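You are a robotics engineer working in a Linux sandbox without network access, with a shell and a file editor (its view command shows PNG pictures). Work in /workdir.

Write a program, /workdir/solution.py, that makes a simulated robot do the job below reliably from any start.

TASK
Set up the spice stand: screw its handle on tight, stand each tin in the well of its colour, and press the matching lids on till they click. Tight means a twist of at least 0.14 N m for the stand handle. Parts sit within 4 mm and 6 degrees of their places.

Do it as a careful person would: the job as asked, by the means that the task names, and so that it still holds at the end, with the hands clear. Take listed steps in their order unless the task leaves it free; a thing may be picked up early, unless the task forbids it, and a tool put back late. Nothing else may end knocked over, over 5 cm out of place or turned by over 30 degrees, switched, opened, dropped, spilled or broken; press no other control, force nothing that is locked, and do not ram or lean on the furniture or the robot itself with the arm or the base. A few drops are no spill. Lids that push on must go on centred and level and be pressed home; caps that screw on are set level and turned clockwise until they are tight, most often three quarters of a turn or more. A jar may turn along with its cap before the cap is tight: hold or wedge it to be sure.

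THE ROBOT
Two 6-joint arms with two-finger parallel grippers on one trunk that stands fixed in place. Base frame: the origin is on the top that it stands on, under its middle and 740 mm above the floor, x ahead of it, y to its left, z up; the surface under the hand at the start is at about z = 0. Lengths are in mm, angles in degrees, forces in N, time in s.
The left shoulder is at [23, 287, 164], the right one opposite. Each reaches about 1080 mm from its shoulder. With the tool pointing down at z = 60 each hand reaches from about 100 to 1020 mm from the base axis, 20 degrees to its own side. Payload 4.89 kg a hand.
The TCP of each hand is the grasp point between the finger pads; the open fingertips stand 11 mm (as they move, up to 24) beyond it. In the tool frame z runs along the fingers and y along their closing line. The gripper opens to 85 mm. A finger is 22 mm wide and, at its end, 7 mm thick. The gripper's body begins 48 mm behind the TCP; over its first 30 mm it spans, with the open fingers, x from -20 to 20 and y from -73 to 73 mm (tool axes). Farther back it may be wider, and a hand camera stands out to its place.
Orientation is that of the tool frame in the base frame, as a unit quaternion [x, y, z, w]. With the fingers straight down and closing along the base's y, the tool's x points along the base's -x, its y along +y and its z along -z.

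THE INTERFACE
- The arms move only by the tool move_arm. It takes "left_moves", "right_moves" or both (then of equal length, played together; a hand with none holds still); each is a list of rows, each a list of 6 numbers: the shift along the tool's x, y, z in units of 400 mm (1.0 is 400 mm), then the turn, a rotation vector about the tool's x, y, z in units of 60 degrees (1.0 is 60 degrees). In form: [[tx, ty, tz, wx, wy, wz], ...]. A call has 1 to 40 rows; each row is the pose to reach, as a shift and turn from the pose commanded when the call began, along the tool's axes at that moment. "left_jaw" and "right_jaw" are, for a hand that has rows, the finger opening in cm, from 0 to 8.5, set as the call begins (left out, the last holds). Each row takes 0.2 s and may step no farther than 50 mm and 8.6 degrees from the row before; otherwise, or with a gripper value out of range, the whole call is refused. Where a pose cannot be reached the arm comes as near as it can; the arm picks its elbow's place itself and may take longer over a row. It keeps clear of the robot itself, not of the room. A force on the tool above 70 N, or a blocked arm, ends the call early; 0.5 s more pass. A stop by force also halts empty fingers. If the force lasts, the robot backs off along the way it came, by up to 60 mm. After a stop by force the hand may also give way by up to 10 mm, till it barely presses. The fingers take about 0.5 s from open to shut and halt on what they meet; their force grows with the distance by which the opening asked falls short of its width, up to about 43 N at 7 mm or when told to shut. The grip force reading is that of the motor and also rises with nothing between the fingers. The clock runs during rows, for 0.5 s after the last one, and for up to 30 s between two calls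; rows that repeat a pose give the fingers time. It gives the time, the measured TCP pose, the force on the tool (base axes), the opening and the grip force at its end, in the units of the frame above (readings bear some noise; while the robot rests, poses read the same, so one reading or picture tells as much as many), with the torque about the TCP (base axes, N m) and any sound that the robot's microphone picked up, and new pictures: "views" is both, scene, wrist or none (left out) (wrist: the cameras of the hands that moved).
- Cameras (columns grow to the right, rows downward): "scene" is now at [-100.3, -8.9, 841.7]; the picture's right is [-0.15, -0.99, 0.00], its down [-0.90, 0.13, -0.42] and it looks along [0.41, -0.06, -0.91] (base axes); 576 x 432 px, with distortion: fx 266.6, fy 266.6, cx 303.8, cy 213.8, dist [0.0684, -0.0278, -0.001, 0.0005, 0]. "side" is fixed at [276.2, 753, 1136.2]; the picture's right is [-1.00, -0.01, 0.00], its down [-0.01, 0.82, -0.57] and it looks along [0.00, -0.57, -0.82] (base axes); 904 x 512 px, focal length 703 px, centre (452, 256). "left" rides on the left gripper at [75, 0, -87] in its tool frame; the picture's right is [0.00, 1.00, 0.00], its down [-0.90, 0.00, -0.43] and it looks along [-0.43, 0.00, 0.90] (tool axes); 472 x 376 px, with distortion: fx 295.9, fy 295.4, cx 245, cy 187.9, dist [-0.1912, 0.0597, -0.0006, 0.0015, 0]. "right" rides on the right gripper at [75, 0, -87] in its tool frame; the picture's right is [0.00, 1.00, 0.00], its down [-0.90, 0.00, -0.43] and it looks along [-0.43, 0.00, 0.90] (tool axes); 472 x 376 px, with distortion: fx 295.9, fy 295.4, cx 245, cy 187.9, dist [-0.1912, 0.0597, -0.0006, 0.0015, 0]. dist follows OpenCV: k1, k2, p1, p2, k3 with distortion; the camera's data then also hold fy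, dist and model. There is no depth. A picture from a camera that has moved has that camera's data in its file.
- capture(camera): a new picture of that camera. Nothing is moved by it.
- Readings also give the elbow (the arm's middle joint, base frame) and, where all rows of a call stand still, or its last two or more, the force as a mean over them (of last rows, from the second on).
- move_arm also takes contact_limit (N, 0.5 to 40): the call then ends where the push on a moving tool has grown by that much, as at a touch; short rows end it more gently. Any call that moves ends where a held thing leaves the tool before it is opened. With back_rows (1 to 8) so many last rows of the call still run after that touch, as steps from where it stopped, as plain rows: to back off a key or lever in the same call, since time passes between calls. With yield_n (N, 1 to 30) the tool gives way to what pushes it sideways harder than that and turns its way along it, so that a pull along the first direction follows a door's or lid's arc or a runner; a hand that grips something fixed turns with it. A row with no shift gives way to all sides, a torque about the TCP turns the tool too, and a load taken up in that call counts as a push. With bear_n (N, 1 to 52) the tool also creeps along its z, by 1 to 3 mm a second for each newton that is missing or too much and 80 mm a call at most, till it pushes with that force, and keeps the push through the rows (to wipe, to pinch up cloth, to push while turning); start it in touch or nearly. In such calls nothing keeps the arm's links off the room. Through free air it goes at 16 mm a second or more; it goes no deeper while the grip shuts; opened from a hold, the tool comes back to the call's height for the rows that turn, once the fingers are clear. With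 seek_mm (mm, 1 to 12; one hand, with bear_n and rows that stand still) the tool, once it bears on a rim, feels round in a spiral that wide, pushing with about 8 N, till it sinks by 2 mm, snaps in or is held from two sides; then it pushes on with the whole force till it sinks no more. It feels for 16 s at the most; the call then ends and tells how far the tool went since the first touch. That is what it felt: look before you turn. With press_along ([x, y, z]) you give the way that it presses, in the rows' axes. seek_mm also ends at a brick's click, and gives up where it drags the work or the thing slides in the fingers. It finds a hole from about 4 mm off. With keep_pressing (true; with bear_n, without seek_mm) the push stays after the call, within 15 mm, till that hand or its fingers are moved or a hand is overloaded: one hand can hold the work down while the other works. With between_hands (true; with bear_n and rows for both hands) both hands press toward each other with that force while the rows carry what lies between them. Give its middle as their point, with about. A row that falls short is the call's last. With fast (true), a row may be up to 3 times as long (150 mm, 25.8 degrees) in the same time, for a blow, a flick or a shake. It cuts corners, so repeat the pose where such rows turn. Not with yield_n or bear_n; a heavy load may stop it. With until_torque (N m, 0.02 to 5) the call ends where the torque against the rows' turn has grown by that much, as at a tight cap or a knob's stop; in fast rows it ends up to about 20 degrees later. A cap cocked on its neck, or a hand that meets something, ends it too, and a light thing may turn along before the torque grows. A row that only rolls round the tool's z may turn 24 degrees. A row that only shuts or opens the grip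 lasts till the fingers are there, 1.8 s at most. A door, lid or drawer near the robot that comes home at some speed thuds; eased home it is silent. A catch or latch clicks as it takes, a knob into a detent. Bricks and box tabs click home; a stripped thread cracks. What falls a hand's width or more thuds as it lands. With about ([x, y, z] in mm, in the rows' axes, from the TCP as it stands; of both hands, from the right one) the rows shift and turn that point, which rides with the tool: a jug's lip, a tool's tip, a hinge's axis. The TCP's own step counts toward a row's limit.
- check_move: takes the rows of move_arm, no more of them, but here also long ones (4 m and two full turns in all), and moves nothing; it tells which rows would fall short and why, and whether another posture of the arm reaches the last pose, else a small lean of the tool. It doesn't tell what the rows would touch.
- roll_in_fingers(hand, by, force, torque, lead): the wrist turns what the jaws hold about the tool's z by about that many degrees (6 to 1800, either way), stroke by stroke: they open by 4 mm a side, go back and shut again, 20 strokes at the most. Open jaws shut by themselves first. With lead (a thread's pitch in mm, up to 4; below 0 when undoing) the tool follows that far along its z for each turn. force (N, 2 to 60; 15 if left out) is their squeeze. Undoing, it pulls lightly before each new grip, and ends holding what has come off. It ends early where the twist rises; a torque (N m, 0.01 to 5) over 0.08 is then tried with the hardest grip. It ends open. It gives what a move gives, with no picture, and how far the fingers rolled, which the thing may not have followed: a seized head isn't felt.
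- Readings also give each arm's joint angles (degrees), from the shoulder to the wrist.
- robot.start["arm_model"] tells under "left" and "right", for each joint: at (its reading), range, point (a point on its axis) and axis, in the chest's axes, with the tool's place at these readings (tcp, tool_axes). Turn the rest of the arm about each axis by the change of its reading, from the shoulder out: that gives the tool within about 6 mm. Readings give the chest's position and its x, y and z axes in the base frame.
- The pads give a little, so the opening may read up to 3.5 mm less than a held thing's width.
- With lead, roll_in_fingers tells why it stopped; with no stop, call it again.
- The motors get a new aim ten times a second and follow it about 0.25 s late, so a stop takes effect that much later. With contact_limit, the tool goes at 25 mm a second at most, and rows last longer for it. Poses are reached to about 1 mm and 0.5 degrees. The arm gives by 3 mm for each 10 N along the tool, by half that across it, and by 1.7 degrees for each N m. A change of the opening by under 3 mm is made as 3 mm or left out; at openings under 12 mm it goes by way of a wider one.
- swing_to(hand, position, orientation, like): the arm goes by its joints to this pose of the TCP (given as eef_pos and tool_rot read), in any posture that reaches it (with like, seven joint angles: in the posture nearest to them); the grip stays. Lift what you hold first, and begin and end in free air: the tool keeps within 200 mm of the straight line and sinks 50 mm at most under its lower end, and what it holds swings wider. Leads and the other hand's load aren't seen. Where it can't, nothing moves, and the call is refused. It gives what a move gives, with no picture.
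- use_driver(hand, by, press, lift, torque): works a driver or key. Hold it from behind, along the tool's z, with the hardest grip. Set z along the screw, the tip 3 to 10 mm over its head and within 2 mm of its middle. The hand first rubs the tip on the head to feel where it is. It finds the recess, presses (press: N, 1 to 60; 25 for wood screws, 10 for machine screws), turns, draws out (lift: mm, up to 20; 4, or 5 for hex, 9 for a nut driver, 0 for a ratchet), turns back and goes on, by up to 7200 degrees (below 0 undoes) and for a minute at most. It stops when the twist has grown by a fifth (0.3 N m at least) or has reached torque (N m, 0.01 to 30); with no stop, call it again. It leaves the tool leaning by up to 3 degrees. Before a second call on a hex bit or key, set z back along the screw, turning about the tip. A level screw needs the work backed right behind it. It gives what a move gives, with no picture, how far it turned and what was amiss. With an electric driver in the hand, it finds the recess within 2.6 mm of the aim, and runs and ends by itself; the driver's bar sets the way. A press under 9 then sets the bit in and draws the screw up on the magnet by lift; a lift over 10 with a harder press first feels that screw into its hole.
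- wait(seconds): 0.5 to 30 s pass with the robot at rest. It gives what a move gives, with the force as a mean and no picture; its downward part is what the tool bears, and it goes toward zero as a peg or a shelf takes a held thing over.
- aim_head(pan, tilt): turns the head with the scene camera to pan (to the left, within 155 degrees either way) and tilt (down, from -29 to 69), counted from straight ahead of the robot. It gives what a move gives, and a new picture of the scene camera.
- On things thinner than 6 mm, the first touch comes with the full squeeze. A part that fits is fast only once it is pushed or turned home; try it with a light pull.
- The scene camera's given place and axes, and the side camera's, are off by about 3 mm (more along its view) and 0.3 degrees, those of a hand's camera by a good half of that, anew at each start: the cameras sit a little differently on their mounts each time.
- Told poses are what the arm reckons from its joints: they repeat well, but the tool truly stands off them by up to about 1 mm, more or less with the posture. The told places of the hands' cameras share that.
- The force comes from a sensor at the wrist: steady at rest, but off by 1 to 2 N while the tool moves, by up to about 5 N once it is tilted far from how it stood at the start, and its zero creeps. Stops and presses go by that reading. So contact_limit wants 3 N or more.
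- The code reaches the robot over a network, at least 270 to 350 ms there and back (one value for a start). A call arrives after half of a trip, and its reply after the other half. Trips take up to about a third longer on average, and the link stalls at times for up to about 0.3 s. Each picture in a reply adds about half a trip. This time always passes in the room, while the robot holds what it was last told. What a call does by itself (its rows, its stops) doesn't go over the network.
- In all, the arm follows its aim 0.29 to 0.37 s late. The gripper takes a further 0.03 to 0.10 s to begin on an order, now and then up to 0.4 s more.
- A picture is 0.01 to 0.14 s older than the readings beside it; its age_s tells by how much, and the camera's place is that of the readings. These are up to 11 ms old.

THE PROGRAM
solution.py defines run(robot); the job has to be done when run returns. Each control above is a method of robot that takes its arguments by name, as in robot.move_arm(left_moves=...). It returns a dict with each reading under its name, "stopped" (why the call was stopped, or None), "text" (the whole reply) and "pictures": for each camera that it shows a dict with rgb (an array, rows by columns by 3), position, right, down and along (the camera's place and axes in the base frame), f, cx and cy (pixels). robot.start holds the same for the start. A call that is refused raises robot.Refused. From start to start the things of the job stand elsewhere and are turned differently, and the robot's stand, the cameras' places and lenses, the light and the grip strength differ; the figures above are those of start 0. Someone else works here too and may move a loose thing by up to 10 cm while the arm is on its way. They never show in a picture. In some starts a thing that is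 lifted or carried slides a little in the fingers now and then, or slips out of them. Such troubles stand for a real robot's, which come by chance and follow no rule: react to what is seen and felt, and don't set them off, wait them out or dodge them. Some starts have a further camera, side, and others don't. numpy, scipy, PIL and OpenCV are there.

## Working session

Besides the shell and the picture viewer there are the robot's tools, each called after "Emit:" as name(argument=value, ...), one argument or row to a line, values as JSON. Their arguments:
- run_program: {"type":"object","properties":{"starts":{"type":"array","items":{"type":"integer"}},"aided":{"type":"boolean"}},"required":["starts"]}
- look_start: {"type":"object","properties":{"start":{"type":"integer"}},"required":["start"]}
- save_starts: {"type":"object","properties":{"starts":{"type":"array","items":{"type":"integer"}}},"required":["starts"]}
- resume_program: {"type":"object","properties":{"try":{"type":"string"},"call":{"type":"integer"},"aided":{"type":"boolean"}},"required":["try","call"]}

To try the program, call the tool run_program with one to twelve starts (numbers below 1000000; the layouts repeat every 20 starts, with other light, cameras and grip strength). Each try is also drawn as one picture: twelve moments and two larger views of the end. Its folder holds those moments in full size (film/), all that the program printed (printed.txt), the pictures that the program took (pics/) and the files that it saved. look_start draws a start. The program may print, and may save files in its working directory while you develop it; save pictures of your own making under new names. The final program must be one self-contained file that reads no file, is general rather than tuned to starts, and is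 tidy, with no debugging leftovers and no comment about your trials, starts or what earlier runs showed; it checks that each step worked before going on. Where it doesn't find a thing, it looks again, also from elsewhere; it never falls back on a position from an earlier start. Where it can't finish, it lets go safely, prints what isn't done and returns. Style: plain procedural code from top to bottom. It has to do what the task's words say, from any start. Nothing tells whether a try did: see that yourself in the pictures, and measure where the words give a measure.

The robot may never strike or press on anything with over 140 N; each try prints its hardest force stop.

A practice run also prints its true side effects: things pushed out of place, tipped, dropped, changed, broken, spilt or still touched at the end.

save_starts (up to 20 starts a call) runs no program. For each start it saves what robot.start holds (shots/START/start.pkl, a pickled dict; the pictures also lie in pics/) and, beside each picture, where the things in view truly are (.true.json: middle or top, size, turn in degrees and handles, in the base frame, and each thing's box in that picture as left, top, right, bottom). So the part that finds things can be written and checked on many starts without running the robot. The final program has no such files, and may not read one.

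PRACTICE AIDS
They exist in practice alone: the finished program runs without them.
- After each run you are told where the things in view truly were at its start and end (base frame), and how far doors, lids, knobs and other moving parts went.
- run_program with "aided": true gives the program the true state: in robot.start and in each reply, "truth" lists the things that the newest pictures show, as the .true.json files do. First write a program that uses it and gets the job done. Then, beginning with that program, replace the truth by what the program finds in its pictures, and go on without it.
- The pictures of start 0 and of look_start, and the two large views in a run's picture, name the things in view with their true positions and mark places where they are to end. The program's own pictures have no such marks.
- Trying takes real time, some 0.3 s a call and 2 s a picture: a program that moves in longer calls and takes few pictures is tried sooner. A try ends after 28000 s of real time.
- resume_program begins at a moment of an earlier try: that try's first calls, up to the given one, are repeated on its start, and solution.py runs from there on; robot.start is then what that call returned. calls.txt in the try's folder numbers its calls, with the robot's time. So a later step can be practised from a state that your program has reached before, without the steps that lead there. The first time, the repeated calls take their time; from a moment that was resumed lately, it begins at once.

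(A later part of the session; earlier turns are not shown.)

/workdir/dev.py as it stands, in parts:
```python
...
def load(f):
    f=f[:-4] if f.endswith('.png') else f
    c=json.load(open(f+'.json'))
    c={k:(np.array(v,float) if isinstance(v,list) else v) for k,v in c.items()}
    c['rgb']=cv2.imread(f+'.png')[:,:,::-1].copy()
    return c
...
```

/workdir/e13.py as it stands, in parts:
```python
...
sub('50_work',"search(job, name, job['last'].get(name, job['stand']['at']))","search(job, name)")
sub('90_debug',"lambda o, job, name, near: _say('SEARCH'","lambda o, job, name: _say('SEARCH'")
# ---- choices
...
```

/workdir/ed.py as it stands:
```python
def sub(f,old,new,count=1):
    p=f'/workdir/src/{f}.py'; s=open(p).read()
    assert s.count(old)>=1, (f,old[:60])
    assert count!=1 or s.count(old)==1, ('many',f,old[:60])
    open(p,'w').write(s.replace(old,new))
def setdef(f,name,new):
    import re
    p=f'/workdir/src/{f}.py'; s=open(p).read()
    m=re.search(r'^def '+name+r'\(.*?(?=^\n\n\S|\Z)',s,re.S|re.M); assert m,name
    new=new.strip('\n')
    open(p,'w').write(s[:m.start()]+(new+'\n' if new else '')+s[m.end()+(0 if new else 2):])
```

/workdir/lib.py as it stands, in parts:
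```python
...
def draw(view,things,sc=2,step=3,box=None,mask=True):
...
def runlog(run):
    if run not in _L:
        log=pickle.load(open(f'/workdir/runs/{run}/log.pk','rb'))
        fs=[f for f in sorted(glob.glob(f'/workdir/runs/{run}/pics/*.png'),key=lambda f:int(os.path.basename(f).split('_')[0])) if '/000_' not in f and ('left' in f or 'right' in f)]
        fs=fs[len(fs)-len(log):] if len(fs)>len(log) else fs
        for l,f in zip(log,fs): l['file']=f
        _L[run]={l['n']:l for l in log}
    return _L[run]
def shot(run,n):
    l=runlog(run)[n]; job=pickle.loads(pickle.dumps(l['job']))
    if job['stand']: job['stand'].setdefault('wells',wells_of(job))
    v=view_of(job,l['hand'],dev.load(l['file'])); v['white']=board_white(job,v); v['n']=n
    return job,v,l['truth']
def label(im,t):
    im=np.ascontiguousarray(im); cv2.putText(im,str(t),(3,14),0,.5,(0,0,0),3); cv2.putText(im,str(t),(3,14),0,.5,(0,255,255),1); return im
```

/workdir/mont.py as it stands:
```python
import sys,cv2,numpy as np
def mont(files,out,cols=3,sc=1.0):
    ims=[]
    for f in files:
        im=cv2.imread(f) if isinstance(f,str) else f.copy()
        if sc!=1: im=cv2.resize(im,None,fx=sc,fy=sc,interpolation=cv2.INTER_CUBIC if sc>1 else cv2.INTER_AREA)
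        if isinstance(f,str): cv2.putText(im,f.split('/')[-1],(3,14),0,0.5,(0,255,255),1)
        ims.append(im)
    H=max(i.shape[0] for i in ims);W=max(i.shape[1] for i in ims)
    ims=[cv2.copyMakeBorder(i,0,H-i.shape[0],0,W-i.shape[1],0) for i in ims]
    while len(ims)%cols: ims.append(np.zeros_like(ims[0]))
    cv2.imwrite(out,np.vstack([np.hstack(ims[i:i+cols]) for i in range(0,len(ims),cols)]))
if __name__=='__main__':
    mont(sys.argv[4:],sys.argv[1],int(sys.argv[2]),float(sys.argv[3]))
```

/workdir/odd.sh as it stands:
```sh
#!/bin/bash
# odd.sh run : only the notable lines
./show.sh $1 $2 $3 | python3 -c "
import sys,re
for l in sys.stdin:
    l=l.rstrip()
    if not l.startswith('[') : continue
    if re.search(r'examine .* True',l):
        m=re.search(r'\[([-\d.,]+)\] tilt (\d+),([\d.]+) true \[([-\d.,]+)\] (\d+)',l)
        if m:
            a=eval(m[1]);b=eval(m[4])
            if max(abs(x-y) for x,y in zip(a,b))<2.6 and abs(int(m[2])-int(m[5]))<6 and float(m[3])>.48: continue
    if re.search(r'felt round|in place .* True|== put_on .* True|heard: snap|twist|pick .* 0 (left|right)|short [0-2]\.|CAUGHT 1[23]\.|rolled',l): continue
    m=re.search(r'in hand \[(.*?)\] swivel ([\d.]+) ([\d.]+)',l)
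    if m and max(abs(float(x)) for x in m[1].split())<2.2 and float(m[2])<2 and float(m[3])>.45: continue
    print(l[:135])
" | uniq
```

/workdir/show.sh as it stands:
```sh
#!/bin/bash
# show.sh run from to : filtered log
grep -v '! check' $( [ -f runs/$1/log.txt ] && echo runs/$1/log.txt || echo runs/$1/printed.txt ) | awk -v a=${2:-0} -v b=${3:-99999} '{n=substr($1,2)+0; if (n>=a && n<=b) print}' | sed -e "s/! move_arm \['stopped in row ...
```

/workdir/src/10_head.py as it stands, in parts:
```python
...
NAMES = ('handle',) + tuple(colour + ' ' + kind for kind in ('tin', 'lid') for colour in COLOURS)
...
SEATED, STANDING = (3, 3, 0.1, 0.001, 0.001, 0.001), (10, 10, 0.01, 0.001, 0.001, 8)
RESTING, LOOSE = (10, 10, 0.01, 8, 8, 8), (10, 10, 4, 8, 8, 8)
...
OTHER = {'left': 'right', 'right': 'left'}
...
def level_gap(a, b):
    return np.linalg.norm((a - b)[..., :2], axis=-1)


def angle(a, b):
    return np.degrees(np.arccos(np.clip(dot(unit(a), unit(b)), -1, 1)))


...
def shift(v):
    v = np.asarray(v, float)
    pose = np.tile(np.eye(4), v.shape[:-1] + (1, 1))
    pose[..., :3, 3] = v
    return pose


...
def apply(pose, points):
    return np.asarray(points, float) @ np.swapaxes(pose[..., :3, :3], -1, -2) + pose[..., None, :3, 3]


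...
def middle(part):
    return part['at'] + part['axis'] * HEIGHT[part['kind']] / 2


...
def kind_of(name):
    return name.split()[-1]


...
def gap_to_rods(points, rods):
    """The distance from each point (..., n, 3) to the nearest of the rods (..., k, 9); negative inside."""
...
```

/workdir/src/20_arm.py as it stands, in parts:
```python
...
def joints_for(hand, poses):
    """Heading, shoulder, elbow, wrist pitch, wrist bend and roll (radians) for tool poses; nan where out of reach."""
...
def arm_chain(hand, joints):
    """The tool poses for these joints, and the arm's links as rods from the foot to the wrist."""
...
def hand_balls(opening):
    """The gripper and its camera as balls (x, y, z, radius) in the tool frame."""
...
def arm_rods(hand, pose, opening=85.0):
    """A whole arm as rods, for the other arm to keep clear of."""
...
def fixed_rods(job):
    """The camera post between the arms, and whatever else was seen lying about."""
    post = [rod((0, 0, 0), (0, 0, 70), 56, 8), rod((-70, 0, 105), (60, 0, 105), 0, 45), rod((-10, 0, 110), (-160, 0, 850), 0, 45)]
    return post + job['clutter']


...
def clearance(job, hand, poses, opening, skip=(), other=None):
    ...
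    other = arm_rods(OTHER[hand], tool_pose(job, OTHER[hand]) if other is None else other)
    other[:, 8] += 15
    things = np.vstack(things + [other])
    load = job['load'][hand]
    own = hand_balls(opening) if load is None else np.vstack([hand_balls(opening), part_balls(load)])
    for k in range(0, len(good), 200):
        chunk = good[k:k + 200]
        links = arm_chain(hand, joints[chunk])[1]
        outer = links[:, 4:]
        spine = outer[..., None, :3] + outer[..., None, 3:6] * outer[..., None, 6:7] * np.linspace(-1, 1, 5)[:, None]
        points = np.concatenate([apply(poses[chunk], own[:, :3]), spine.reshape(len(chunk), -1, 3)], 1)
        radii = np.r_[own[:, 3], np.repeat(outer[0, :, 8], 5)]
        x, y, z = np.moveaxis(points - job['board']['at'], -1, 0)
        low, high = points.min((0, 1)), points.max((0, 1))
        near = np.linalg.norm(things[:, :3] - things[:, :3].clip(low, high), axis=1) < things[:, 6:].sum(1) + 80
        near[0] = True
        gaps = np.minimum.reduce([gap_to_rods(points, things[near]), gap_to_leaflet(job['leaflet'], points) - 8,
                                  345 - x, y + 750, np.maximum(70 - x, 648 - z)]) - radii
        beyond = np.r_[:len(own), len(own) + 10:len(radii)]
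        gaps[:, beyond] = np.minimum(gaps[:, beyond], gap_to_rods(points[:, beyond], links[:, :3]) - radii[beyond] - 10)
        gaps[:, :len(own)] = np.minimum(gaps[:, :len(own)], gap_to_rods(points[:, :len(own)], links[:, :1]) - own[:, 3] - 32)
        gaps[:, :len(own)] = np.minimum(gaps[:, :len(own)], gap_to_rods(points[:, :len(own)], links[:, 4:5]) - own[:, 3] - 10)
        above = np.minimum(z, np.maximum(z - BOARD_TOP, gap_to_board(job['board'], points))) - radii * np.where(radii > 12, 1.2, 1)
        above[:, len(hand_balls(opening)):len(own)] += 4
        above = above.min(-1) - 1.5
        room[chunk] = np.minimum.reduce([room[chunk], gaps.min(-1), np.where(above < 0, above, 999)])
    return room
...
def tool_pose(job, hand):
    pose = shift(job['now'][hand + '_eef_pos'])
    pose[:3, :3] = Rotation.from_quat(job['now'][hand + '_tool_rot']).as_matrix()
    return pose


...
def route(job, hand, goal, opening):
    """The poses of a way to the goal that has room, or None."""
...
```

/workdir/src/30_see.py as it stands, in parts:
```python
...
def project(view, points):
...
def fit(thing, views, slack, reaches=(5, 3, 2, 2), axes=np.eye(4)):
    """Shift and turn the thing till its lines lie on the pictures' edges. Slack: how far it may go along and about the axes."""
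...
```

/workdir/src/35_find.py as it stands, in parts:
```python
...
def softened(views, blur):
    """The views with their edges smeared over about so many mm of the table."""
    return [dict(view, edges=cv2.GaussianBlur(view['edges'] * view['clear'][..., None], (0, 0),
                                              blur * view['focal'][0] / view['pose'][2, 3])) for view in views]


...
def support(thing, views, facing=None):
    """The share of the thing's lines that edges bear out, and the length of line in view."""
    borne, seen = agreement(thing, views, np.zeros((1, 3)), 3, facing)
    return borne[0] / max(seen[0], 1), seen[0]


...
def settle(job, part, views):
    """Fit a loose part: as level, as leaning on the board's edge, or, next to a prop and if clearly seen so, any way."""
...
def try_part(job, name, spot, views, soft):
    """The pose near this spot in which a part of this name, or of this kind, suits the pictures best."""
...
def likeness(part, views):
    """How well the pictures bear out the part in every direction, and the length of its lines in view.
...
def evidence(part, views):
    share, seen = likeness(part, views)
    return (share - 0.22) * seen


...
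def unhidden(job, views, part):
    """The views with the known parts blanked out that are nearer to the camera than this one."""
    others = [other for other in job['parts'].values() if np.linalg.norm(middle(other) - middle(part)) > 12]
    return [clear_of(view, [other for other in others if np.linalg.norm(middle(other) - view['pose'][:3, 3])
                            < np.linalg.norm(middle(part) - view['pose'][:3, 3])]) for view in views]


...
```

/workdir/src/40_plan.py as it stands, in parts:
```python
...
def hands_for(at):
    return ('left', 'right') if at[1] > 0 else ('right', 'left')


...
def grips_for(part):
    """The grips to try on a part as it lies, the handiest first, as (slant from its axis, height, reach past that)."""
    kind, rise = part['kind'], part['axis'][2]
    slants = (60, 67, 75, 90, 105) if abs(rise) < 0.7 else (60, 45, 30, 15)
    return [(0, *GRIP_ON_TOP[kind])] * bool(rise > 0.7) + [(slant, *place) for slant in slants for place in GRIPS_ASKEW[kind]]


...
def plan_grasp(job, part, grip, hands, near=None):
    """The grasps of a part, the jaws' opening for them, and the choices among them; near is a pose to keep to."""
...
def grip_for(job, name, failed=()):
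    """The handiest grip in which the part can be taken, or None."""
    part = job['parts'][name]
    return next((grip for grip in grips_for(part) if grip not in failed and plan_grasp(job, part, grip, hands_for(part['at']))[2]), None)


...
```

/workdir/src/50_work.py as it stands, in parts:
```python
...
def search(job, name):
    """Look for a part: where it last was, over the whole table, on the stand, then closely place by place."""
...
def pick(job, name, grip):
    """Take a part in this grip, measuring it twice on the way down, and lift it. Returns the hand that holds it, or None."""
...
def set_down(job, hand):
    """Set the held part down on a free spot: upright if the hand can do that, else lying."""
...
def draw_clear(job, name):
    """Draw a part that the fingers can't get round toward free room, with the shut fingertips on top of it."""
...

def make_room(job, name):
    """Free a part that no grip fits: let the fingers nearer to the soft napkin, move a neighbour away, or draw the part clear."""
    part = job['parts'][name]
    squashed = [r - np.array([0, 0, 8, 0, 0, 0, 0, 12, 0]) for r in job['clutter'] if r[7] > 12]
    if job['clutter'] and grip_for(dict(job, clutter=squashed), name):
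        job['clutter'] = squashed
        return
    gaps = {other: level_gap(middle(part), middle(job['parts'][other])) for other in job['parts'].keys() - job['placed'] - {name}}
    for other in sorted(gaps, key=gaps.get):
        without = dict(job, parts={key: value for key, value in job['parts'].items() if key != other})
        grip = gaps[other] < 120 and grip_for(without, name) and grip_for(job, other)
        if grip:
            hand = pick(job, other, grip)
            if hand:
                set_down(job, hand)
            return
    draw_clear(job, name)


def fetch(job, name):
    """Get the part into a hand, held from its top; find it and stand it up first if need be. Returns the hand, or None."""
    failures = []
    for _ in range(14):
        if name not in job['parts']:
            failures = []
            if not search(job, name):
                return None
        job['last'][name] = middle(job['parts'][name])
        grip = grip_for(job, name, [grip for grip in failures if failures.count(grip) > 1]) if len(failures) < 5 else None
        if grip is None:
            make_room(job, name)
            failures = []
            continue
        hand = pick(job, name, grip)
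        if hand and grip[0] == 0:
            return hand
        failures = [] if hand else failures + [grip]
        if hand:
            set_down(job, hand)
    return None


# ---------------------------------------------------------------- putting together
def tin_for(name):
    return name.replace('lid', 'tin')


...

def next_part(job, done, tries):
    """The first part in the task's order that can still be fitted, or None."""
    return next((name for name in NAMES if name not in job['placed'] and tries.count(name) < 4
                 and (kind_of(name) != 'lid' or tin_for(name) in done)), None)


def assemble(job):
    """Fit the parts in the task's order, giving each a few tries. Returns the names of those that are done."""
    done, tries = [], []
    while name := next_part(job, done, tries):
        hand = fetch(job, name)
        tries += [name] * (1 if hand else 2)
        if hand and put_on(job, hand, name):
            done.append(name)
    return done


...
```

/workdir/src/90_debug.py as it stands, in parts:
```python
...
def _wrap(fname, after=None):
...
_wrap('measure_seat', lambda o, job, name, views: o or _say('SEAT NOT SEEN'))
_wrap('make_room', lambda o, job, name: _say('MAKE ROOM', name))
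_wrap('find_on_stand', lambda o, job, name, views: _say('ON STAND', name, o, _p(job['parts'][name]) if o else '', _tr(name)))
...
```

Emit:
resume_program(
  try="031_start94",
  call=44,
  aided=true,
)

```text
start 94: the program ran to its end; ended at 104 s after 56 calls; force stops 0; side effects: none; picture: runs/032_start94/film.png
truly, at the start (base frame, mm): spice stand middle [363.0, -47.0, 30.0], turned -90.0 degrees; yellow spice tin middle [416.0, 206.0, 36.0], turned -55.0 degrees; red spice tin middle [335.0, 353.0, 23.0], turned 175.0 degrees; green spice tin middle [562.0, 251.0, 23.0], turned -99.0 degrees; white spice tin middle [176.0, 191.0, 26.0], turned 157.0 degrees; black spice tin middle [438.0, 120.0, 36.0], turned -36.0 degrees; purple spice tin middle [346.0, 128.0, 36.0], turned 58.0 degrees; yellow tin lid middle [273.0, -294.0, 17.0], turned 90.0 degrees; red tin lid middle [474.0, -342.0, 17.0], turned -102.0 degrees; green tin lid middle [373.0, -212.0, 17.0], turned 23.0 degrees; white tin lid middle [480.0, -217.0, 17.0], turned -45.0 degrees; black tin lid middle [256.0, -203.0, 17.0], turned 63.0 degrees; purple tin lid middle [382.0, -366.0, 17.0], turned -5.0 degrees; stand handle middle [302.0, -368.0, 25.0], turned -138.0 degrees; spice stand leaflet middle [633.0, -122.0, 133.0], turned -90.0 degrees; green napkin middle [338.0, -614.0, 23.0], its own corners [[353.0, -617.0, 1.0], [371.0, -510.0, 1.0], [306.0, -545.0, 14.0], [321.0, -733.0, 1.0]], 23% lying open
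truly, at the end (base frame, mm): spice stand middle [363.0, -47.0, 30.0], turned -90.0 degrees; yellow spice tin middle [416.0, 206.0, 36.0], turned -55.0 degrees; red spice tin middle [335.0, 353.0, 23.0], turned 175.0 degrees; green spice tin middle [562.0, 251.0, 23.0], turned -99.0 degrees; white spice tin middle [176.0, 191.0, 26.0], turned 157.0 degrees; black spice tin middle [438.0, 120.0, 36.0], turned -36.0 degrees; purple spice tin middle [346.0, 128.0, 36.0], turned 58.0 degrees; yellow tin lid middle [273.0, -294.0, 17.0], turned 90.0 degrees; red tin lid middle [474.0, -342.0, 17.0], turned -102.0 degrees; green tin lid middle [373.0, -212.0, 17.0], turned 23.0 degrees; white tin lid middle [480.0, -217.0, 17.0], turned -45.0 degrees; black tin lid middle [256.0, -203.0, 17.0], turned 63.0 degrees; purple tin lid middle [382.0, -366.0, 17.0], turned -5.0 degrees; stand handle middle [302.0, -368.0, 25.0], turned -138.0 degrees; green napkin middle [338.0, -614.0, 23.0], its own corners [[353.0, -617.0, 1.0], [371.0, -510.0, 1.0], [306.0, -545.0, 14.0], [321.0, -733.0, 1.0]], 23% lying open; spice stand leaflet middle [633.0, -122.0, 133.0], turned -90.0 degrees
```

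```bash
cd /workdir && tail -3 runs/032_start94/log.txt | cut -c1-600; cat > /tmp/a.py <<'E'
exec(open('lib.py').read())
import re
np.set_printoptions(suppress=True,linewidth=200)
out=pickle.load(open('runs/032_start94/probe.pk','rb'))
post=np.array(fixed_rods({'clutter':[]}))
def spine(l,n=13): return l[...,None,:3]+l[...,None,3:6]*l[...,None,6:7]*np.linspace(-1,1,n)[:,None]
for hand,spot,poses,text,other in out:
    m=re.search(r'row (\d+): ([^;]*)',text)
    if not m: print(hand,spot,text[:100]); continue
    k=int(m[1])-1
    J=joints_for(hand,poses[k]); L=arm_chain(hand,J)[1]
    g=[(gap_to_rods(spine(l),post)-l[8]).min() for l in L]
    o=arm_rods(OTHER[hand],other); go=[(gap_to_rods(spine(l),o)-l[8]).min() for l in L]
    print(hand,spot,k,m[2][14:34],np.degrees(J[:3]).round(),'post',np.round(g[1:6]),'other',np.round(go[2:]))
E
python3 /tmp/a.py
```

```text
[14 103s] left hand would fall short: row 26, 27, 28, 29, 30, 31, 32, 33, 34, 35, 36, 37, 38 (row 26: the arm would meet the other arm; short by 9.0 mm and 1.0 degrees; no clear posture reaches the last pose from here; it does with the tool turned by [-5.0, -14.0, 0.0] degrees about the base axes)
[14 103s] cpu 0 real 89 {'check_move': (7, 3), 'move_arm': (7, 22)}
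left 0 29 meet the robot's bod [-81. -11. 139.] post [289. 300. 369. 158.  85.] other [584. 592. 368. 348. 249. 246.]
left 0 27 meet the robot's bod [-74.  10. 125.] post [272. 214. 201. 134.   3.] other [428. 418. 275. 223. 127. 125.]
left 0 25 meet the other arm [-66.  27. 101.] post [254. 118. 101. 197. 118.] other [309. 296. 210. 101.  48.  13.]
left 0 25 meet the other arm [-66.  44.  71.] post [254.  64.  44. 204. 245.] other [233. 219. 167.  41.  41.  30.]
left 0 26 meet the other arm [-70.  51.  68.] post [263.  33.  14. 176. 221.] other [214. 202. 101. -15. -17.  30.]
left 0 31 meet the robot's bod [-88.   1.  91.] post [302. 309. 300.  87. -43.] other [529. 520. 164. 147.  52.  52.]
left 0 27 meet the other arm [-74.  29.  60.] post [272. 100.  84. 178. 187.] other [301. 290. 152.  18.  18.   5.]
left 1 29 meet the robot's bod [-81. -11. 139.] post [289. 300. 369. 158.  85.] other [562. 644. 347. 339. 283. 249.]
left 1 28 meet the robot's bod [-77.  10. 125.] post [281. 220. 208. 112. -14.] other [519. 496. 236. 229. 158. 121.]
left 1 21 meet the other arm [-52.  27. 101.] post [219. 148. 129. 282. 202.] other [352. 340. 149.  61. -10. -17.]
left 1 21 meet the other arm [-52.  44.  71.] post [219. 123. 119. 284. 309.] other [240. 231. 116.   4.  -7.  35.]
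left 1 22 meet the other arm [-55.  51.  68.] post [228. 102.  99. 263. 281.] other [208. 200.  87.  43.   7.  -5.]
left 1 31 meet the robot's bod [-88.   1.  91.] post [302. 309. 300.  87. -43.] other [580. 562. 208. 200. 159. 145.]
left 1 21 meet the other arm [-52.  29.  60.] post [219. 143. 125. 291. 349.] other [337. 325. 117.  -4. -26. -33.]
left 2 29 meet the robot's bod [-81. -11. 139.] post [289. 300. 369. 158.  85.] other [531. 544. 323. 304. 221. 209.]
left 2 28 meet the robot's bod [-77.  10. 125.] post [281. 220. 208. 112. -14.] other [387. 379. 242. 212. 120. 113.]
left 2 26 meet the other arm [-70.  27. 101.] post [263. 115.  99. 174.  92.] other [257. 246. 158.  71.  -9. -12.]
left 2 24 meet the other arm [-63.  44.  71.] post [245.  81.  61. 226. 257.] other [169. 155. 177.  44.  44.  16.]
left 2 25 meet the other arm [-66.  51.  68.] post [254.  53.  34. 199. 232.] other [151. 138. 111.  -7.  -8.  13.]
left 2 26 meet the other arm [-70.   1.  91.] post [263. 268. 255. 207.  84.] other [436. 428. 176.  78.  11.   7.]
left 2 26 meet the other arm [-70.  29.  60.] post [263. 103.  86. 199. 213.] other [241. 230. 130.   6.  -2.  15.]
right 0 29 meet the robot's bod [ 82. -11. 139.] post [292. 302. 372. 155.  86.] other [584. 591. 365. 351. 253. 249.]
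right 0 27 meet the robot's bod [ 75.  10. 125.] post [275. 216. 203. 126.  -4.] other [427. 417. 269. 226. 129. 125.]
right 0 25 meet the other arm [ 68.  27. 101.] post [258. 117. 100. 188. 106.] other [304. 292. 192.  91.  25.   1.]
right 0 25 meet the other arm [68. 44. 71.] post [258.  57.  37. 194. 236.] other [224. 210. 144.  12.  12.  -1.]
right 0 25 meet the other arm [68. 51. 68.] post [258.  44.  25. 189. 227.] other [209. 196. 114.  -2.  -7.  43.]
right 0 31 meet the robot's bod [89.  1. 91.] post [303. 311. 302.  82. -48.] other [527. 516. 152. 142.  57.  57.]
right 0 26 meet the other arm [71. 29. 60.] post [266. 101.  85. 191. 202.] other [293. 282. 156.  23.  23.  16.]
right 1 29 meet the robot's bod [ 82. -11. 139.] post [292. 302. 372. 155.  86.] other [686. 690. 454. 450. 366. 356.]
right 1 27 meet the robot's bod [ 75.  10. 125.] post [275. 216. 203. 126.  -4.] other [529. 520. 381. 355. 278. 258.]
right 1 34 meet the robot's bod [ 99.  27. 101.] post [308. 155. 142. -39. -20.] other [491. 428. 265. 257. 263. 242.]
right 1 26 meet the other arm [71. 44. 71.] post [266.  43.  24. 171. 215.] other [315. 306. 141. 102.   4.   0.]
right 1 24 meet the other arm [64. 51. 68.] post [249.  61.  44. 211. 239.] other [289. 276. 198. 103.  30.  30.]
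right 1 31 meet the robot's bod [89.  1. 91.] post [303. 311. 302.  82. -48.] other [630. 605. 233. 231. 179. 180.]
right 1 24 meet the other arm [64. 29. 60.] post [249. 111.  93. 231. 253.] other [379. 368. 157.  61.  -6. -11.]
right 2 29 meet the robot's bod [ 82. -11. 139.] post [292. 302. 372. 155.  86.] other [567. 616. 318. 310. 290. 254.]
right 2 27 meet the robot's bod [ 75.  10. 125.] post [275. 216. 203. 126.  -4.] other [496. 469. 201. 196. 164. 127.]
right 2 21 meet the other arm [ 54.  27. 101.] post [224. 143. 123. 268. 191.] other [335. 325. 124.  32. -24. -29.]
right 2 21 meet the other arm [54. 44. 71.] post [224. 116. 107. 273. 297.] other [214. 206. 100.   6.  -1.  29.]
right 2 25 meet the other arm [68. 51. 68.] post [258.  44.  25. 189. 227.] other [221. 185. -13.  34.  75.  71.]
right 2 31 meet the robot's bod [89.  1. 91.] post [303. 311. 302.  82. -48.] other [578. 535. 192. 184. 180. 161.]
right 2 20 meet the other arm [50. 29. 60.] post [217. 147. 129. 297. 360.] other [310. 300. 126.  -8. -10.   7.]
```

```bash
cd /workdir && cat > /tmp/a.py <<'E'
exec(open('lib.py').read())
import re
np.set_printoptions(suppress=True,linewidth=200)
job=pickle.load(open('runs/031_start94/state_44.pk','rb'))['job']
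calls=[]
rowsbad=[11,22,20,19,18,15]
def spine(l,n=13): return l[...,None,:3]+l[...,None,3:6]*l[...,None,6:7]*np.linspace(-1,1,n)[:,None]
post=np.array(fixed_rods({'clutter':[]}))
def falls_short(job,hand,path):
    some = path[np.unique(np.linspace(0, len(path) - 1, 40).round().astype(int))]
    k=rowsbad[len(calls)]-1; calls.append(1)
    print('path of',len(some))
    for kk in (k-1,k,len(some)-1):
        J=joints_for(hand,some[kk]); L=arm_chain(hand,J)[1]
        g=[(gap_to_rods(spine(l),post)-l[8]).min() for l in L]
        o=arm_rods(OTHER[hand],tool_pose(job,OTHER[hand])); go=[(gap_to_rods(spine(l),o[:1])-l[8]).min() for l in L]
        b=hand_balls(45); own=(gap_to_rods(apply(some[kk],b[:,:3]),L[4:5])-b[:,3]).min()
        print('  ',kk,some[kk][:3,3].round(),np.degrees(J).round(),'post',np.round(g[1:]),'foot',np.round(go[4:]),'own',round(own),'wrist',L[7,:3].round())
    return True
p=job['parts']['handle']; print(p)
for g in grips_for(p):
    ch=plan_grasp(job,p,g,hands_for(p['at']))[2]; print(g,ch[:4])
g=grip_for(job,'handle'); poses,op,ch=plan_grasp(job,p,g,hands_for(p['at']))
route(job,'left',poses[ch[0][2]]@shift(-75*Z),op)
E
python3 /tmp/a.py
```

```text
{'kind': 'handle', 'name': 'handle', 'at': array([ 335.95207954, -338.58198044,   24.99999802]), 'axis': array([-0.74491268, -0.66716197, -0.        ])}
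(60, 44, 6) []
(60, 27, 6) [('left', 0, np.int64(18))]
(60, 77, 7) []
(67, 44, 6) [('left', 0, np.int64(18))]
(67, 27, 6) [('left', 0, np.int64(18))]
(67, 77, 7) []
(75, 44, 6) [('left', 0, np.int64(18))]
(75, 27, 6) [('left', 0, np.int64(18)), ('left', 0, np.int64(19))]
(75, 77, 7) [('left', 0, np.int64(18)), ('right', 0, np.int64(16)), ('right', 2, np.int64(16)), ('right', 1, np.int64(16))]
(90, 44, 6) [('right', 0, np.int64(17)), ('right', 2, np.int64(17)), ('right', 1, np.int64(17)), ('left', 0, np.int64(19))]
(90, 27, 6) [('right', 0, np.int64(18)), ('right', 2, np.int64(18)), ('right', 1, np.int64(18)), ('left', 2, np.int64(18))]
(90, 77, 7) [('right', 0, np.int64(17)), ('left', 0, np.int64(18)), ('right', 2, np.int64(17)), ('right', 1, np.int64(17))]
(105, 44, 6) [('right', 0, np.int64(18)), ('right', 2, np.int64(18)), ('right', 1, np.int64(18)), ('right', 0, np.int64(19))]
(105, 27, 6) [('right', 0, np.int64(18)), ('right', 2, np.int64(18)), ('right', 1, np.int64(18)), ('right', 0, np.int64(19))]
(105, 77, 7) [('right', 0, np.int64(18)), ('right', 2, np.int64(18)), ('right', 1, np.int64(18)), ('right', 0, np.int64(17))]
path of 11
   9 [ 297. -369.  129.] [ -71.   60.   31.   10.   25. -118.] post [266.  13.  -5. 162. 329. 311. 381.] foot [218. 119. 110.  90.] own 76 wrist [ 229. -423.  303.]
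   10 [ 281. -388.  106.] [ -73.   70.   15.   14.   27. -118.] post [270. -13. -25. 138. 345. 326. 389.] foot [181.  82.  76.  63.] own 72 wrist [ 209. -453.  274.]
   10 [ 281. -388.  106.] [ -73.   70.   15.   14.   27. -118.] post [270. -13. -25. 138. 345. 326. 389.] foot [181.  82.  76.  63.] own 72 wrist [ 209. -453.  274.]
path of 24
   20 [ 287. -318.  202.] [ -70.   55.   30.   17.   25. -117.] post [264.  24.   5. 172. 320. 303. 373.] foot [276. 192. 166. 123.] own 76 wrist [ 227. -393.  371.]
   21 [ 286. -344.  172.] [ -71.   60.   25.   16.   25. -118.] post [266.  12.  -6. 161. 331. 313. 379.] foot [244. 156. 138. 101.] own 75 wrist [ 223. -415.  341.]
   23 [ 281. -388.  106.] [ -73.   70.   15.   14.   27. -118.] post [270. -13. -25. 138. 345. 326. 389.] foot [181.  82.  76.  63.] own 72 wrist [ 209. -453.  274.]
path of 21
   18 [ 303. -333.  136.] [ -70.   61.   28.   19.   27. -106.] post [264.  15.  -1. 165. 338. 320. 369.] foot [231. 132. 116.  99.] own 75 wrist [ 239. -414.  300.]
   19 [ 293. -362.  121.] [ -72.   66.   22.   16.   27. -112.] post [267.   1. -13. 152. 342. 324. 380.] foot [206. 107.  97.  81.] own 73 wrist [ 225. -435.  287.]
   20 [ 281. -388.  106.] [ -73.   70.   15.   14.   27. -118.] post [270. -13. -25. 138. 345. 326. 389.] foot [181.  82.  76.  63.] own 72 wrist [ 209. -453.  274.]
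path of 19
   17 [ 309. -386.  120.] [ -72.   66.   23.   10.   28. -121.] post [267.   2. -12. 153. 342. 323. 394.] foot [202. 101.  96.  88.] own 69 wrist [ 230. -442.  288.]
   18 [ 281. -388.  106.] [ -73.   70.   15.   14.   27. -118.] post [270. -13. -25. 138. 345. 326. 389.] foot [181.  82.  76.  63.] own 72 wrist [ 209. -453.  274.]
   18 [ 281. -388.  106.] [ -73.   70.   15.   14.   27. -118.] post [270. -13. -25. 138. 345. 326. 389.] foot [181.  82.  76.  63.] own 72 wrist [ 209. -453.  274.]
path of 20
   16 [ 278. -340.  209.] [ -70.   50.   38.    7.   19. -109.] post [263.  34.  14. 180. 305. 287. 380.] foot [287. 204. 186. 129.] own 88 wrist [ 226. -384.  391.]
   17 [ 281. -360.  177.] [ -71.   57.   30.    9.   22. -112.] post [266.  18.  -2. 166. 322. 304. 385.] foot [251. 164. 151. 104.] own 82 wrist [ 222. -411.  354.]
   19 [ 281. -388.  106.] [ -73.   70.   15.   14.   27. -118.] post [270. -13. -25. 138. 345. 326. 389.] foot [181.  82.  76.  63.] own 72 wrist [ 209. -453.  274.]
path of 16
   13 [ 325. -345.  153.] [ -68.   57.   34.   10.   22. -116.] post [258.  35.  18. 185. 340. 322. 386.] foot [270. 168. 161. 136.] own 81 wrist [ 269. -402.  330.]
   14 [ 305. -369.  131.] [ -70.   64.   24.   12.   25. -117.] post [264.  11.  -3. 162. 344. 326. 389.] foot [226. 126. 119. 100.] own 76 wrist [ 241. -430.  303.]
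   15 [ 281. -388.  106.] [ -73.   70.   15.   14.   27. -118.] post [270. -13. -25. 138. 345. 326. 389.] foot [181.  82.  76.  63.] own 72 wrist [ 209. -453.  274.]
```

```bash
cd /workdir && cat > e15.py <<'E'
exec(open('ed.py').read())
sub('20_arm',"outer = links[:, 4:]","outer = links[:, 2:]")
sub('20_arm',"len(own) + 10:len(radii)]","len(own) + 20:len(radii)]")
setdef('50_work','make_room','''
def make_room(job, name, failed):
    """Free a part that no grip fits: let the fingers nearer to the soft napkin, move a neighbour away, or draw the part clear."""
    part = job['parts'][name]
    squashed = [r - np.array([0, 0, 8, 0, 0, 0, 0, 12, 0]) for r in job['clutter'] if r[7] > 12]
    if job['clutter'] and grip_for(dict(job, clutter=squashed), name, failed):
        job['clutter'] = squashed
        return
    gaps = {other: level_gap(middle(part), middle(job['parts'][other])) for other in job['parts'].keys() - job['placed'] - {name}}
    for other in sorted(gaps, key=gaps.get):
        without = dict(job, parts={key: value for key, value in job['parts'].items() if key != other})
        grip = gaps[other] < 120 and grip_for(without, name, failed) and grip_for(job, other)
        hand = grip and pick(job, other, grip)
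        if hand:
            set_down(job, hand)
            return
        if grip:
            break
    if name in job['parts']:
        draw_clear(job, name)
''')
setdef('50_work','fetch','''
def fetch(job, name):
    """Get the part into a hand, held from its top; find it and stand it up first if need be. Returns the hand, or None."""
    failures = []
    for _ in range(24):
        if name not in job['parts']:
            failures = []
            if not search(job, name):
                return None
        job['last'][name] = middle(job['parts'][name])
        grip = grip_for(job, name, failures[1:])
        if grip is None:
            make_room(job, name, failures[1:])
            failures = []
            continue
        hand = pick(job, name, grip)
        if hand and grip[0] == 0:
            return hand
        failures = [] if hand else failures + [grip]
        if hand:
            set_down(job, hand)
    return None
''')
setdef('50_work','next_part','''
def next_part(job, done, tries):
    """The next part in the task's order that can still be fitted, or None; a stubborn one waits for the others of its kind."""
    names = [name for name in NAMES if name not in job['placed'] and tries.count(name) < 9
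             and (kind_of(name) != 'lid' or tin_for(name) in done)]
    return min(names, key=lambda name: (kind_of(name) != kind_of(names[0]), tries.count(name) // 3), default=None)
''')
sub('50_work',"tries += [name] * (1 if hand else 2)","tries += [name] * (1 if hand else 3)")
sub('90_debug',"_wrap('make_room', lambda o, job, name:","_wrap('make_room', lambda o, job, name, f:")
E
python3 e15.py; for s in 80 81 82 83 84 85 86 87 88 89 98; do echo "== $s"; ./odd.sh 031_start$s | grep -v 'survey True\|find stand.*0\.[5-9]\|NAMING 13 13\|NAMING 1 1 missing \[\]\|set down\|pick .* 60 \(left\|right\)\|cpu' | uniq -f2 | cut -c1-125; done
```

```text
== 80
[85 139s] CAUGHT 9.4 off [-0.7 0.3] F [-0.5,-0.4,0.8]
[112 290s] examine white tin True [115.8,195.8,23.0] tilt 90,0.48 true [119.0,196.0,23.0] 90
[112 290s] pick white tin 60 FAILED 28.4 28
[158 372s] CAUGHT 11.1 off [-0.2 0.2] F [0.5,0.3,0.5]
[181 407s] CAUGHT 11.2 off [0.1 0.1] F [0.5,-0.1,0.5]
[271 548s] short 3.1 off [ 1. -0.5] F [-1.5,1.0,2.9]
[296 588s] in hand [-0.2 -0. 0.1] swivel 0.0 0.4 [292.7,34.5,71.7] tilt 0
== 81
[107 271s] examine white tin True [180.4,327.0,26.0] tilt 0,0.46 true [181.0,327.0,26.0] 0
[109 273s] examine white tin True [180.6,327.1,26.0] tilt 0,0.47 true [181.0,327.0,26.0] 0
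[172 367s] examine red tin True [160.2,188.5,23.0] tilt 90,0.47 true [162.0,188.0,23.0] 90
[172 367s] pick red tin 60 FAILED 45.2 28
[179 384s] NAMING 0 1 missing [white lid]
[191 407s] in hand [-2.4 1.7 -0.5] swivel 0.8 0.73 [248.8,198.7,58.9] tilt 1
[203 431s] NAMING 0 1 missing [white lid]
[225 465s] examine yellow tin False GONE true [451.0,466.0,26.0] 0
[225 465s] NAMING 0 2 missing [yellow tin,white lid]
[225 465s] pick yellow tin 0 FAILED 45.2
[231 470s] NAMING 1 2 missing [white lid]
[231 470s] SEARCH yellow tin True [451.6,466.1,26.0] tilt 0 true [451.0,466.0,26.0] 0
[235 474s] NAMING 0 1 missing [white lid]
[305 577s] SEARCH white lid True [446.7,-129.9,17.0] tilt 0 true [448.0,-130.0,17.0] 0
[316 595s] in hand [-1.6 1.6 4. ] swivel 3.2 0.56 [446.0,-127.1,42.6] tilt 3
[322 602s] in hand [ 2.4 -0.1 -6. ] swivel 2.5 0.55 [360.6,102.0,97.3] tilt 2
[325 611s] short 3.3 off [-0.4 -0. ] F [-0.1,1.2,2.1]
[348 648s] in hand [-2.5 -1.3 -0.7] swivel 0.2 0.71 [419.6,67.5,137.3] tilt 0
[434 790s] CAUGHT 9.8 off [-0. 0.2] F [-0.2,1.0,1.5]
[444 806s] CAUGHT 10.1 off [-0.2 0.4] F [0.0,1.3,0.0]
[454 822s] CAUGHT 10.4 off [-0.8 0.1] F [-0.1,1.0,0.8]
[464 838s] short 3.8 off [-0.3 -0.1] F [-2.8,1.3,3.8]
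[486 869s] in hand [ 0.4 -1. -1.3] swivel 2.4 0.65 [296.6,72.6,136.8] tilt 2
[491 881s] short 3.0 off [-0.5 0.4] F [-1.3,1.0,1.4]
== 82
[311 613s] in hand [0.1 0. 0.9] swivel 2.1 0.75 [414.9,-57.1,135.0] tilt 2
== 83
[55 99s] pick handle 90 left 20.9 44
[67 99s] NO ROUTE right [ 445. -417. 290.] [ 367. -537. 290.]
[91 131s] NO ROUTE right [ 366. -537. 290.] [ 444. -417. 290.]
[93 143s] pick handle 60 FAILED 20.9 44
[99 145s] NO ROUTE left [444. 450. 295.] [ 334. -416. 96.]
[99 145s] pick handle 60 FAILED 20.9 44
[103 145s] NO ROUTE left [444. 450. 295.] [ 350. -410. 96.]
[103 145s] pick handle 60 FAILED 20.9 27
[107 145s] NO ROUTE left [444. 450. 295.] [ 350. -410. 96.]
[107 145s] pick handle 60 FAILED 20.9 27
[118 170s] pick handle 67 left 20.9 44
[125 170s] NO ROUTE right [ 444. -418. 290.] [ 315. -213. 330.]
[129 185s] NO ROUTE left [446. 451. 290.] [ 483. -402. 76.]
[165 232s] examine handle True [449.7,475.1,46.5] tilt 0,0.4 true [450.0,475.0,47.0] 0
[167 234s] examine handle True [450.0,475.1,46.5] tilt 0,0.41 true [450.0,475.0,47.0] 0
[176 247s] in hand [ 0.8 0.1 -0.3] swivel 0.1 0.4 [312.6,18.7,151.7] tilt 0
[180 253s] CAUGHT 9.2 off [-0.3 -0.8] F [-0.3,0.4,0.6]
[182 261s] in hand [ 0.1 0.2 -0.4] swivel 0.1 0.45 [316.3,17.1,87.5] tilt 0
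[202 393s] pick white tin 60 FAILED 28.8 28
[229 431s] examine white tin True [226.9,275.4,36.0] tilt 0,0.48 true [225.0,276.0,36.0] 0
[231 433s] examine white tin True [226.8,275.3,36.0] tilt 0,0.48 true [225.0,276.0,36.0] 0
[268 490s] CAUGHT 11.8 off [0.1 0.1] F [-0.1,-0.1,0.5]
[269 498s] short 3.0 off [0.4 0.5] F [-2.0,0.5,3.3]
[335 595s] short 3.1 off [-0.2 0. ] F [-0.4,-0.8,0.9]
[357 625s] CAUGHT 11.9 off [ 0.2 -0.3] F [-0.6,-0.3,-0.7]
[358 633s] short 3.0 off [0.1 0. ] F [-1.3,-0.5,1.0]
[434 752s] in hand [0.2 0. 0.3] swivel 2.8 0.8 [379.7,-19.7,91.1] tilt 3
[479 826s] in hand [ 3.1 -0.9 -2. ] swivel 0.6 0.75 [317.6,-57.5,138.3] tilt 1
== 84
[85 140s] CAUGHT 9.6 off [-0.1 -0.3] F [-0.5,-0.5,0.6]
[106 273s] examine white tin True [172.8,360.7,36.0] tilt 0,0.36 true [173.0,360.0,36.0] 0
[108 275s] examine white tin True [172.9,360.7,36.0] tilt 0,0.38 true [173.0,360.0,36.0] 0
[164 360s] short 3.1 off [ 0.5 -0. ] F [-2.0,0.1,3.0]
[177 377s] ! move_arm [stopped in row 2 left hand: the held thing left the tool] [243.5,257.1,89.3] F [0.2,0.0,-0.2] Mz -0.02
[178 379s] pick red tin 0 FAILED 46.0
[184 384s] SEARCH red tin True [245.2,250.3,36.0] tilt 0 true [244.0,250.0,36.0] 0
[317 585s] in hand [-0.5 1.2 -5.1] swivel 1.0 0.79 [380.0,139.2,140.2] tilt 1
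[333 616s] examine red lid True [469.7,-204.1,15.7] tilt 22,0.78 true [467.0,-204.0,16.0] 22
[335 618s] examine red lid True [469.7,-204.0,15.7] tilt 22,0.8 true [467.0,-204.0,16.0] 22
[343 630s] ! move_arm [stopped in row 7 right hand: the held thing left the tool] [468.9,-129.2,166.1] F [0.1,0.0,0.8] Mz 0.0
[344 631s] == put_on red lid FAILED
[350 635s] SEARCH red lid True [473.1,-205.3,14.7] tilt 19 true [470.0,-204.0,15.0] 160
[354 642s] examine red lid True [473.1,-204.4,14.7] tilt 160,0.53 true [470.0,-204.0,15.0] 160
[354 642s] pick red lid 0 FAILED 50.8
== 85
[110 284s] ! move_arm ["right hand out of reach,approached as far as the arm can: row 6 row 6: the arm would meet the robots 
[111 286s] pick white tin 60 FAILED 28.8 28
[119 286s] NO ROUTE left [296. 191. 330.] [ 56. 823. 290.]
[121 296s] pick white tin 60 FAILED 28.8 28
[194 398s] examine red tin False GONE true [213.0,105.0,36.0] 0
[301 559s] in hand [-0.4 0.2 5.5] swivel 3.3 0.66 [314.2,74.3,130.1] tilt 3
[306 570s] short -2.7 off [-1.5 -0.3] F [-0.1,1.2,1.4]
[357 653s] in hand [-0.4 -0.3 0.8] swivel 2.2 0.79 [373.7,-37.5,136.3] tilt 2
[440 787s] in hand [-0.3 0.5 -1.2] swivel 2.2 0.64 [249.4,38.9,136.8] tilt 2
== 86
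[62 104s] in hand [-0.6 0.4 -0.4] swivel 0.2 0.37 [423.7,-374.7,70.8] tilt 0
[81 132s] ! move_arm [stopped in row 11 right hand: the held thing left the tool] [340.2,-9.3,193.4] F [2.1,-1.1,0.0] Mz -0.0
[82 133s] == put_on handle FAILED
[88 138s] NAMING 0 1 missing [handle]
[88 138s] ON STAND handle False true [358.0,-36.0,81.0] 4
[111 194s] NAMING 12 13 missing [handle]
[117 204s] NAMING 0 1 missing [handle]
[117 204s] ON STAND handle True [359.5,-35.0,82.5] tilt 0 true [358.0,-36.0,81.0] 4
[117 204s] SEARCH handle True [359.5,-35.0,82.5] tilt 0 true [358.0,-36.0,81.0] 4
[121 237s] examine handle True [371.2,-8.3,51.0] tilt 90,0.36 true [358.0,-36.0,81.0] 4
[121 237s] pick handle 0 FAILED 28.8
[125 242s] examine handle True [388.7,-23.6,51.0] tilt 90,0.36 true [344.0,-21.0,85.0] 22
[125 242s] pick handle 60 FAILED 28.8 44
[129 252s] ! move_arm [stopped in row 8 right hand: the held thing left the tool] [416.6,-19.2,134.7] F [1.9,-2.0,5.6] Mz -0.
[137 269s] examine handle False GONE true [458.0,-129.0,24.0] 88
[137 269s] NAMING 0 2 missing [handle,white lid]
[137 269s] pick handle 60 FAILED 28.8 27
[146 284s] NAMING 2 2 missing []
[146 284s] SEARCH handle True [458.7,-128.1,25.0] tilt 90 true [458.0,-129.0,24.0] 88
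[150 292s] examine handle True [459.2,-127.0,25.0] tilt 90,0.47 true [458.0,-129.0,24.0] 88
[152 295s] examine handle True [455.3,-134.4,25.0] tilt 90,0.56 true [458.0,-129.0,24.0] 88
[157 304s] in hand [-5.3 0.6 3.1] swivel 1.7 0.54 [457.3,-129.2,54.9] tilt 88
[160 306s] ! move_arm [stopped in row 4 right hand: the held thing left the tool] [451.3,-141.4,208.7] F [0.4,0.9,-0.4] Mz 0.
[167 313s] SEARCH handle True [457.7,-122.6,25.0] tilt 90 true [457.0,-125.0,23.0] 88
[171 320s] examine handle True [454.0,-129.4,25.0] tilt 90,0.57 true [457.0,-125.0,23.0] 88
[173 323s] examine handle True [454.0,-129.3,25.0] tilt 90,0.55 true [457.0,-125.0,23.0] 88
[178 331s] in hand [-4.6 0.6 4. ] swivel 2.8 0.53 [456.6,-123.7,53.5] tilt 87
[206 370s] CAUGHT 9.4 off [-0.5 -0.4] F [0.7,-0.3,-0.5]
[341 658s] examine black tin False GONE true [328.0,258.0,36.0] 0
[466 842s] short 3.1 off [0.1 0.3] F [0.9,-3.5,2.7]
[515 924s] in hand [-1.2 1.6 -2.3] swivel 0.5 0.72 [156.4,-125.0,47.5] tilt 18
[519 930s] in hand [ 5.5 -1.1 -11.1] swivel 3.6 0.42 [373.7,60.2,148.1] tilt 4
[521 932s] in hand [-1.3 -0.6 4. ] swivel 8.7 0.55 [371.1,55.7,87.3] tilt 8
[524 942s] in hand [ 8.5 -0.3 -4.5] swivel 21.0 0.57 [377.0,65.5,78.3] tilt 21
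[524 942s] CAUGHT 8.8 off [7.7 0.1] F [-0.1,-1.4,3.1]
[530 951s] in hand [-9.2 -0. 6.2] swivel 0.9 0.51 [375.6,61.8,126.6] tilt 1
[530 951s] SEAT NOT SEEN
[533 954s] in hand [-3.1 1. -1.3] swivel 21.6 0.69 [354.6,17.9,221.9] tilt 22
== 87
[61 102s] in hand [0.3 1.3 2. ] swivel 6.1 0.72 [275.1,-297.3,80.7] tilt 6
[108 265s] pick white tin 0 FAILED 28.4
[172 355s] CAUGHT 11.8 off [-0.7 -0.9] F [-0.8,0.2,1.2]
[291 535s] in place white lid False [362.0,73.7,71.4] tilt 0 0.44 true [364.0,74.0,71.0] 0
== 88
[242 487s] examine white lid True [453.0,-223.1,17.0] tilt 0,0.48 true [454.0,-223.0,17.0] 0
[391 746s] in hand [ 0.6 -0.8 -1. ] swivel 2.1 0.57 [298.0,-22.0,136.1] tilt 2
[396 758s] short 3.2 off [-0.4 -0.2] F [0.8,-0.3,1.5]
== 89
[85 147s] CAUGHT 9.0 off [ 0. -0.5] F [-0.8,-0.7,-0.7]
[151 341s] pick red tin 60 FAILED 45.1 28
[285 573s] short 3.0 off [0.9 0.1] F [-2.0,1.3,3.5]
[418 797s] short 3.2 off [-0.1 -0.3] F [0.2,-1.3,0.7]
== 98
[72 123s] examine handle True [425.1,-424.6,46.5] tilt 0,0.47 true [424.0,-425.0,47.0] 0
[345 663s] in hand [-6.1 1.1 6.5] swivel 28.8 0.65 [471.1,-298.8,36.1] tilt 21
[349 667s] in hand [ 5.6 0.5 -5.2] swivel 4.6 0.77 [376.1,-247.9,49.6] tilt 4
[420 778s] in hand [-0.4 0.2 -0.4] swivel 2.4 0.67 [312.5,-119.3,72.8] tilt 2
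[475 873s] in hand [ 0.7 0.9 -1.1] swivel 2.0 0.67 [252.5,-10.6,136.5] tilt 2
```

```bash
cd /workdir && cat > /tmp/a.py <<'E'
exec(open('lib.py').read())
np.set_printoptions(suppress=True,linewidth=200,precision=2)
run='031_start86'; L=runlog(run); print([n for n in L if 80<n<160])
ims=[]
for n in (85,88,117,121,125,137):
    if n not in L: continue
    job,v,T=shot(run,n)
    h=job['parts'].get('handle'); t=T['handle']
    c=project(v,np.array(t['centre'],float))
    ims.append(label(draw(v,[h] if h else [],2,box=(c[0]-110,c[1]-110,220,220)),f"{n} {t['centre']} {t['tilt']}"))
    if n==121:
        mine=unhidden(job,[v],h); print('known',middle(h),likeness(h,mine),support(h,mine))
        for nm,s in (('loose',LOOSE),('stand',STANDING)):
            f=fit(h,mine,s); print(nm,middle(f),angle(f['axis'],Z),likeness(f,mine),evidence(f,mine))
        job['parts'].pop('handle'); f=settle(job,h,mine); print('settle',middle(f),angle(f['axis'],Z),likeness(f,mine),evidence(f,mine))
        f=try_part(job,'handle',middle(h)*[1,1,0],mine,softened(mine,1.8)); print('try',middle(f),angle(f['axis'],Z),likeness(f,mine),evidence(f,mine))
mont(ims,'v/a.png',3)
E
python3 /tmp/a.py
```

```text
[85, 88, 94, 97, 100, 105, 108, 111, 114, 117, 121, 125, 137, 143, 146, 150, 152, 157]
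known [359.51 -34.98  82.5 ] (np.float64(0.24423717478440365), np.float64(241.89809789904183)) (np.float64(0.24423717478440365), np.float64(241.89809789904183))
loose [358.67 -35.92  81.7 ] 2.3342850418135446 (np.float64(0.4110098886693035), np.float64(244.13549494403884)) 46.63229370948616
stand [358.16 -36.97  82.5 ] 2.4148365394514667e-06 (np.float64(0.32921812255211075), np.float64(238.95693820671903)) 26.098428161738592
settle [358.76 -37.25  82.5 ] 0.0 (np.float64(0.33113390172585894), np.float64(239.11448301019342)) 26.573725456084404
try [371.18  -8.32  51.  ] 89.9999999955714 (np.float64(0.35405448778971726), np.float64(283.388280838085)) 37.989470833358034
```

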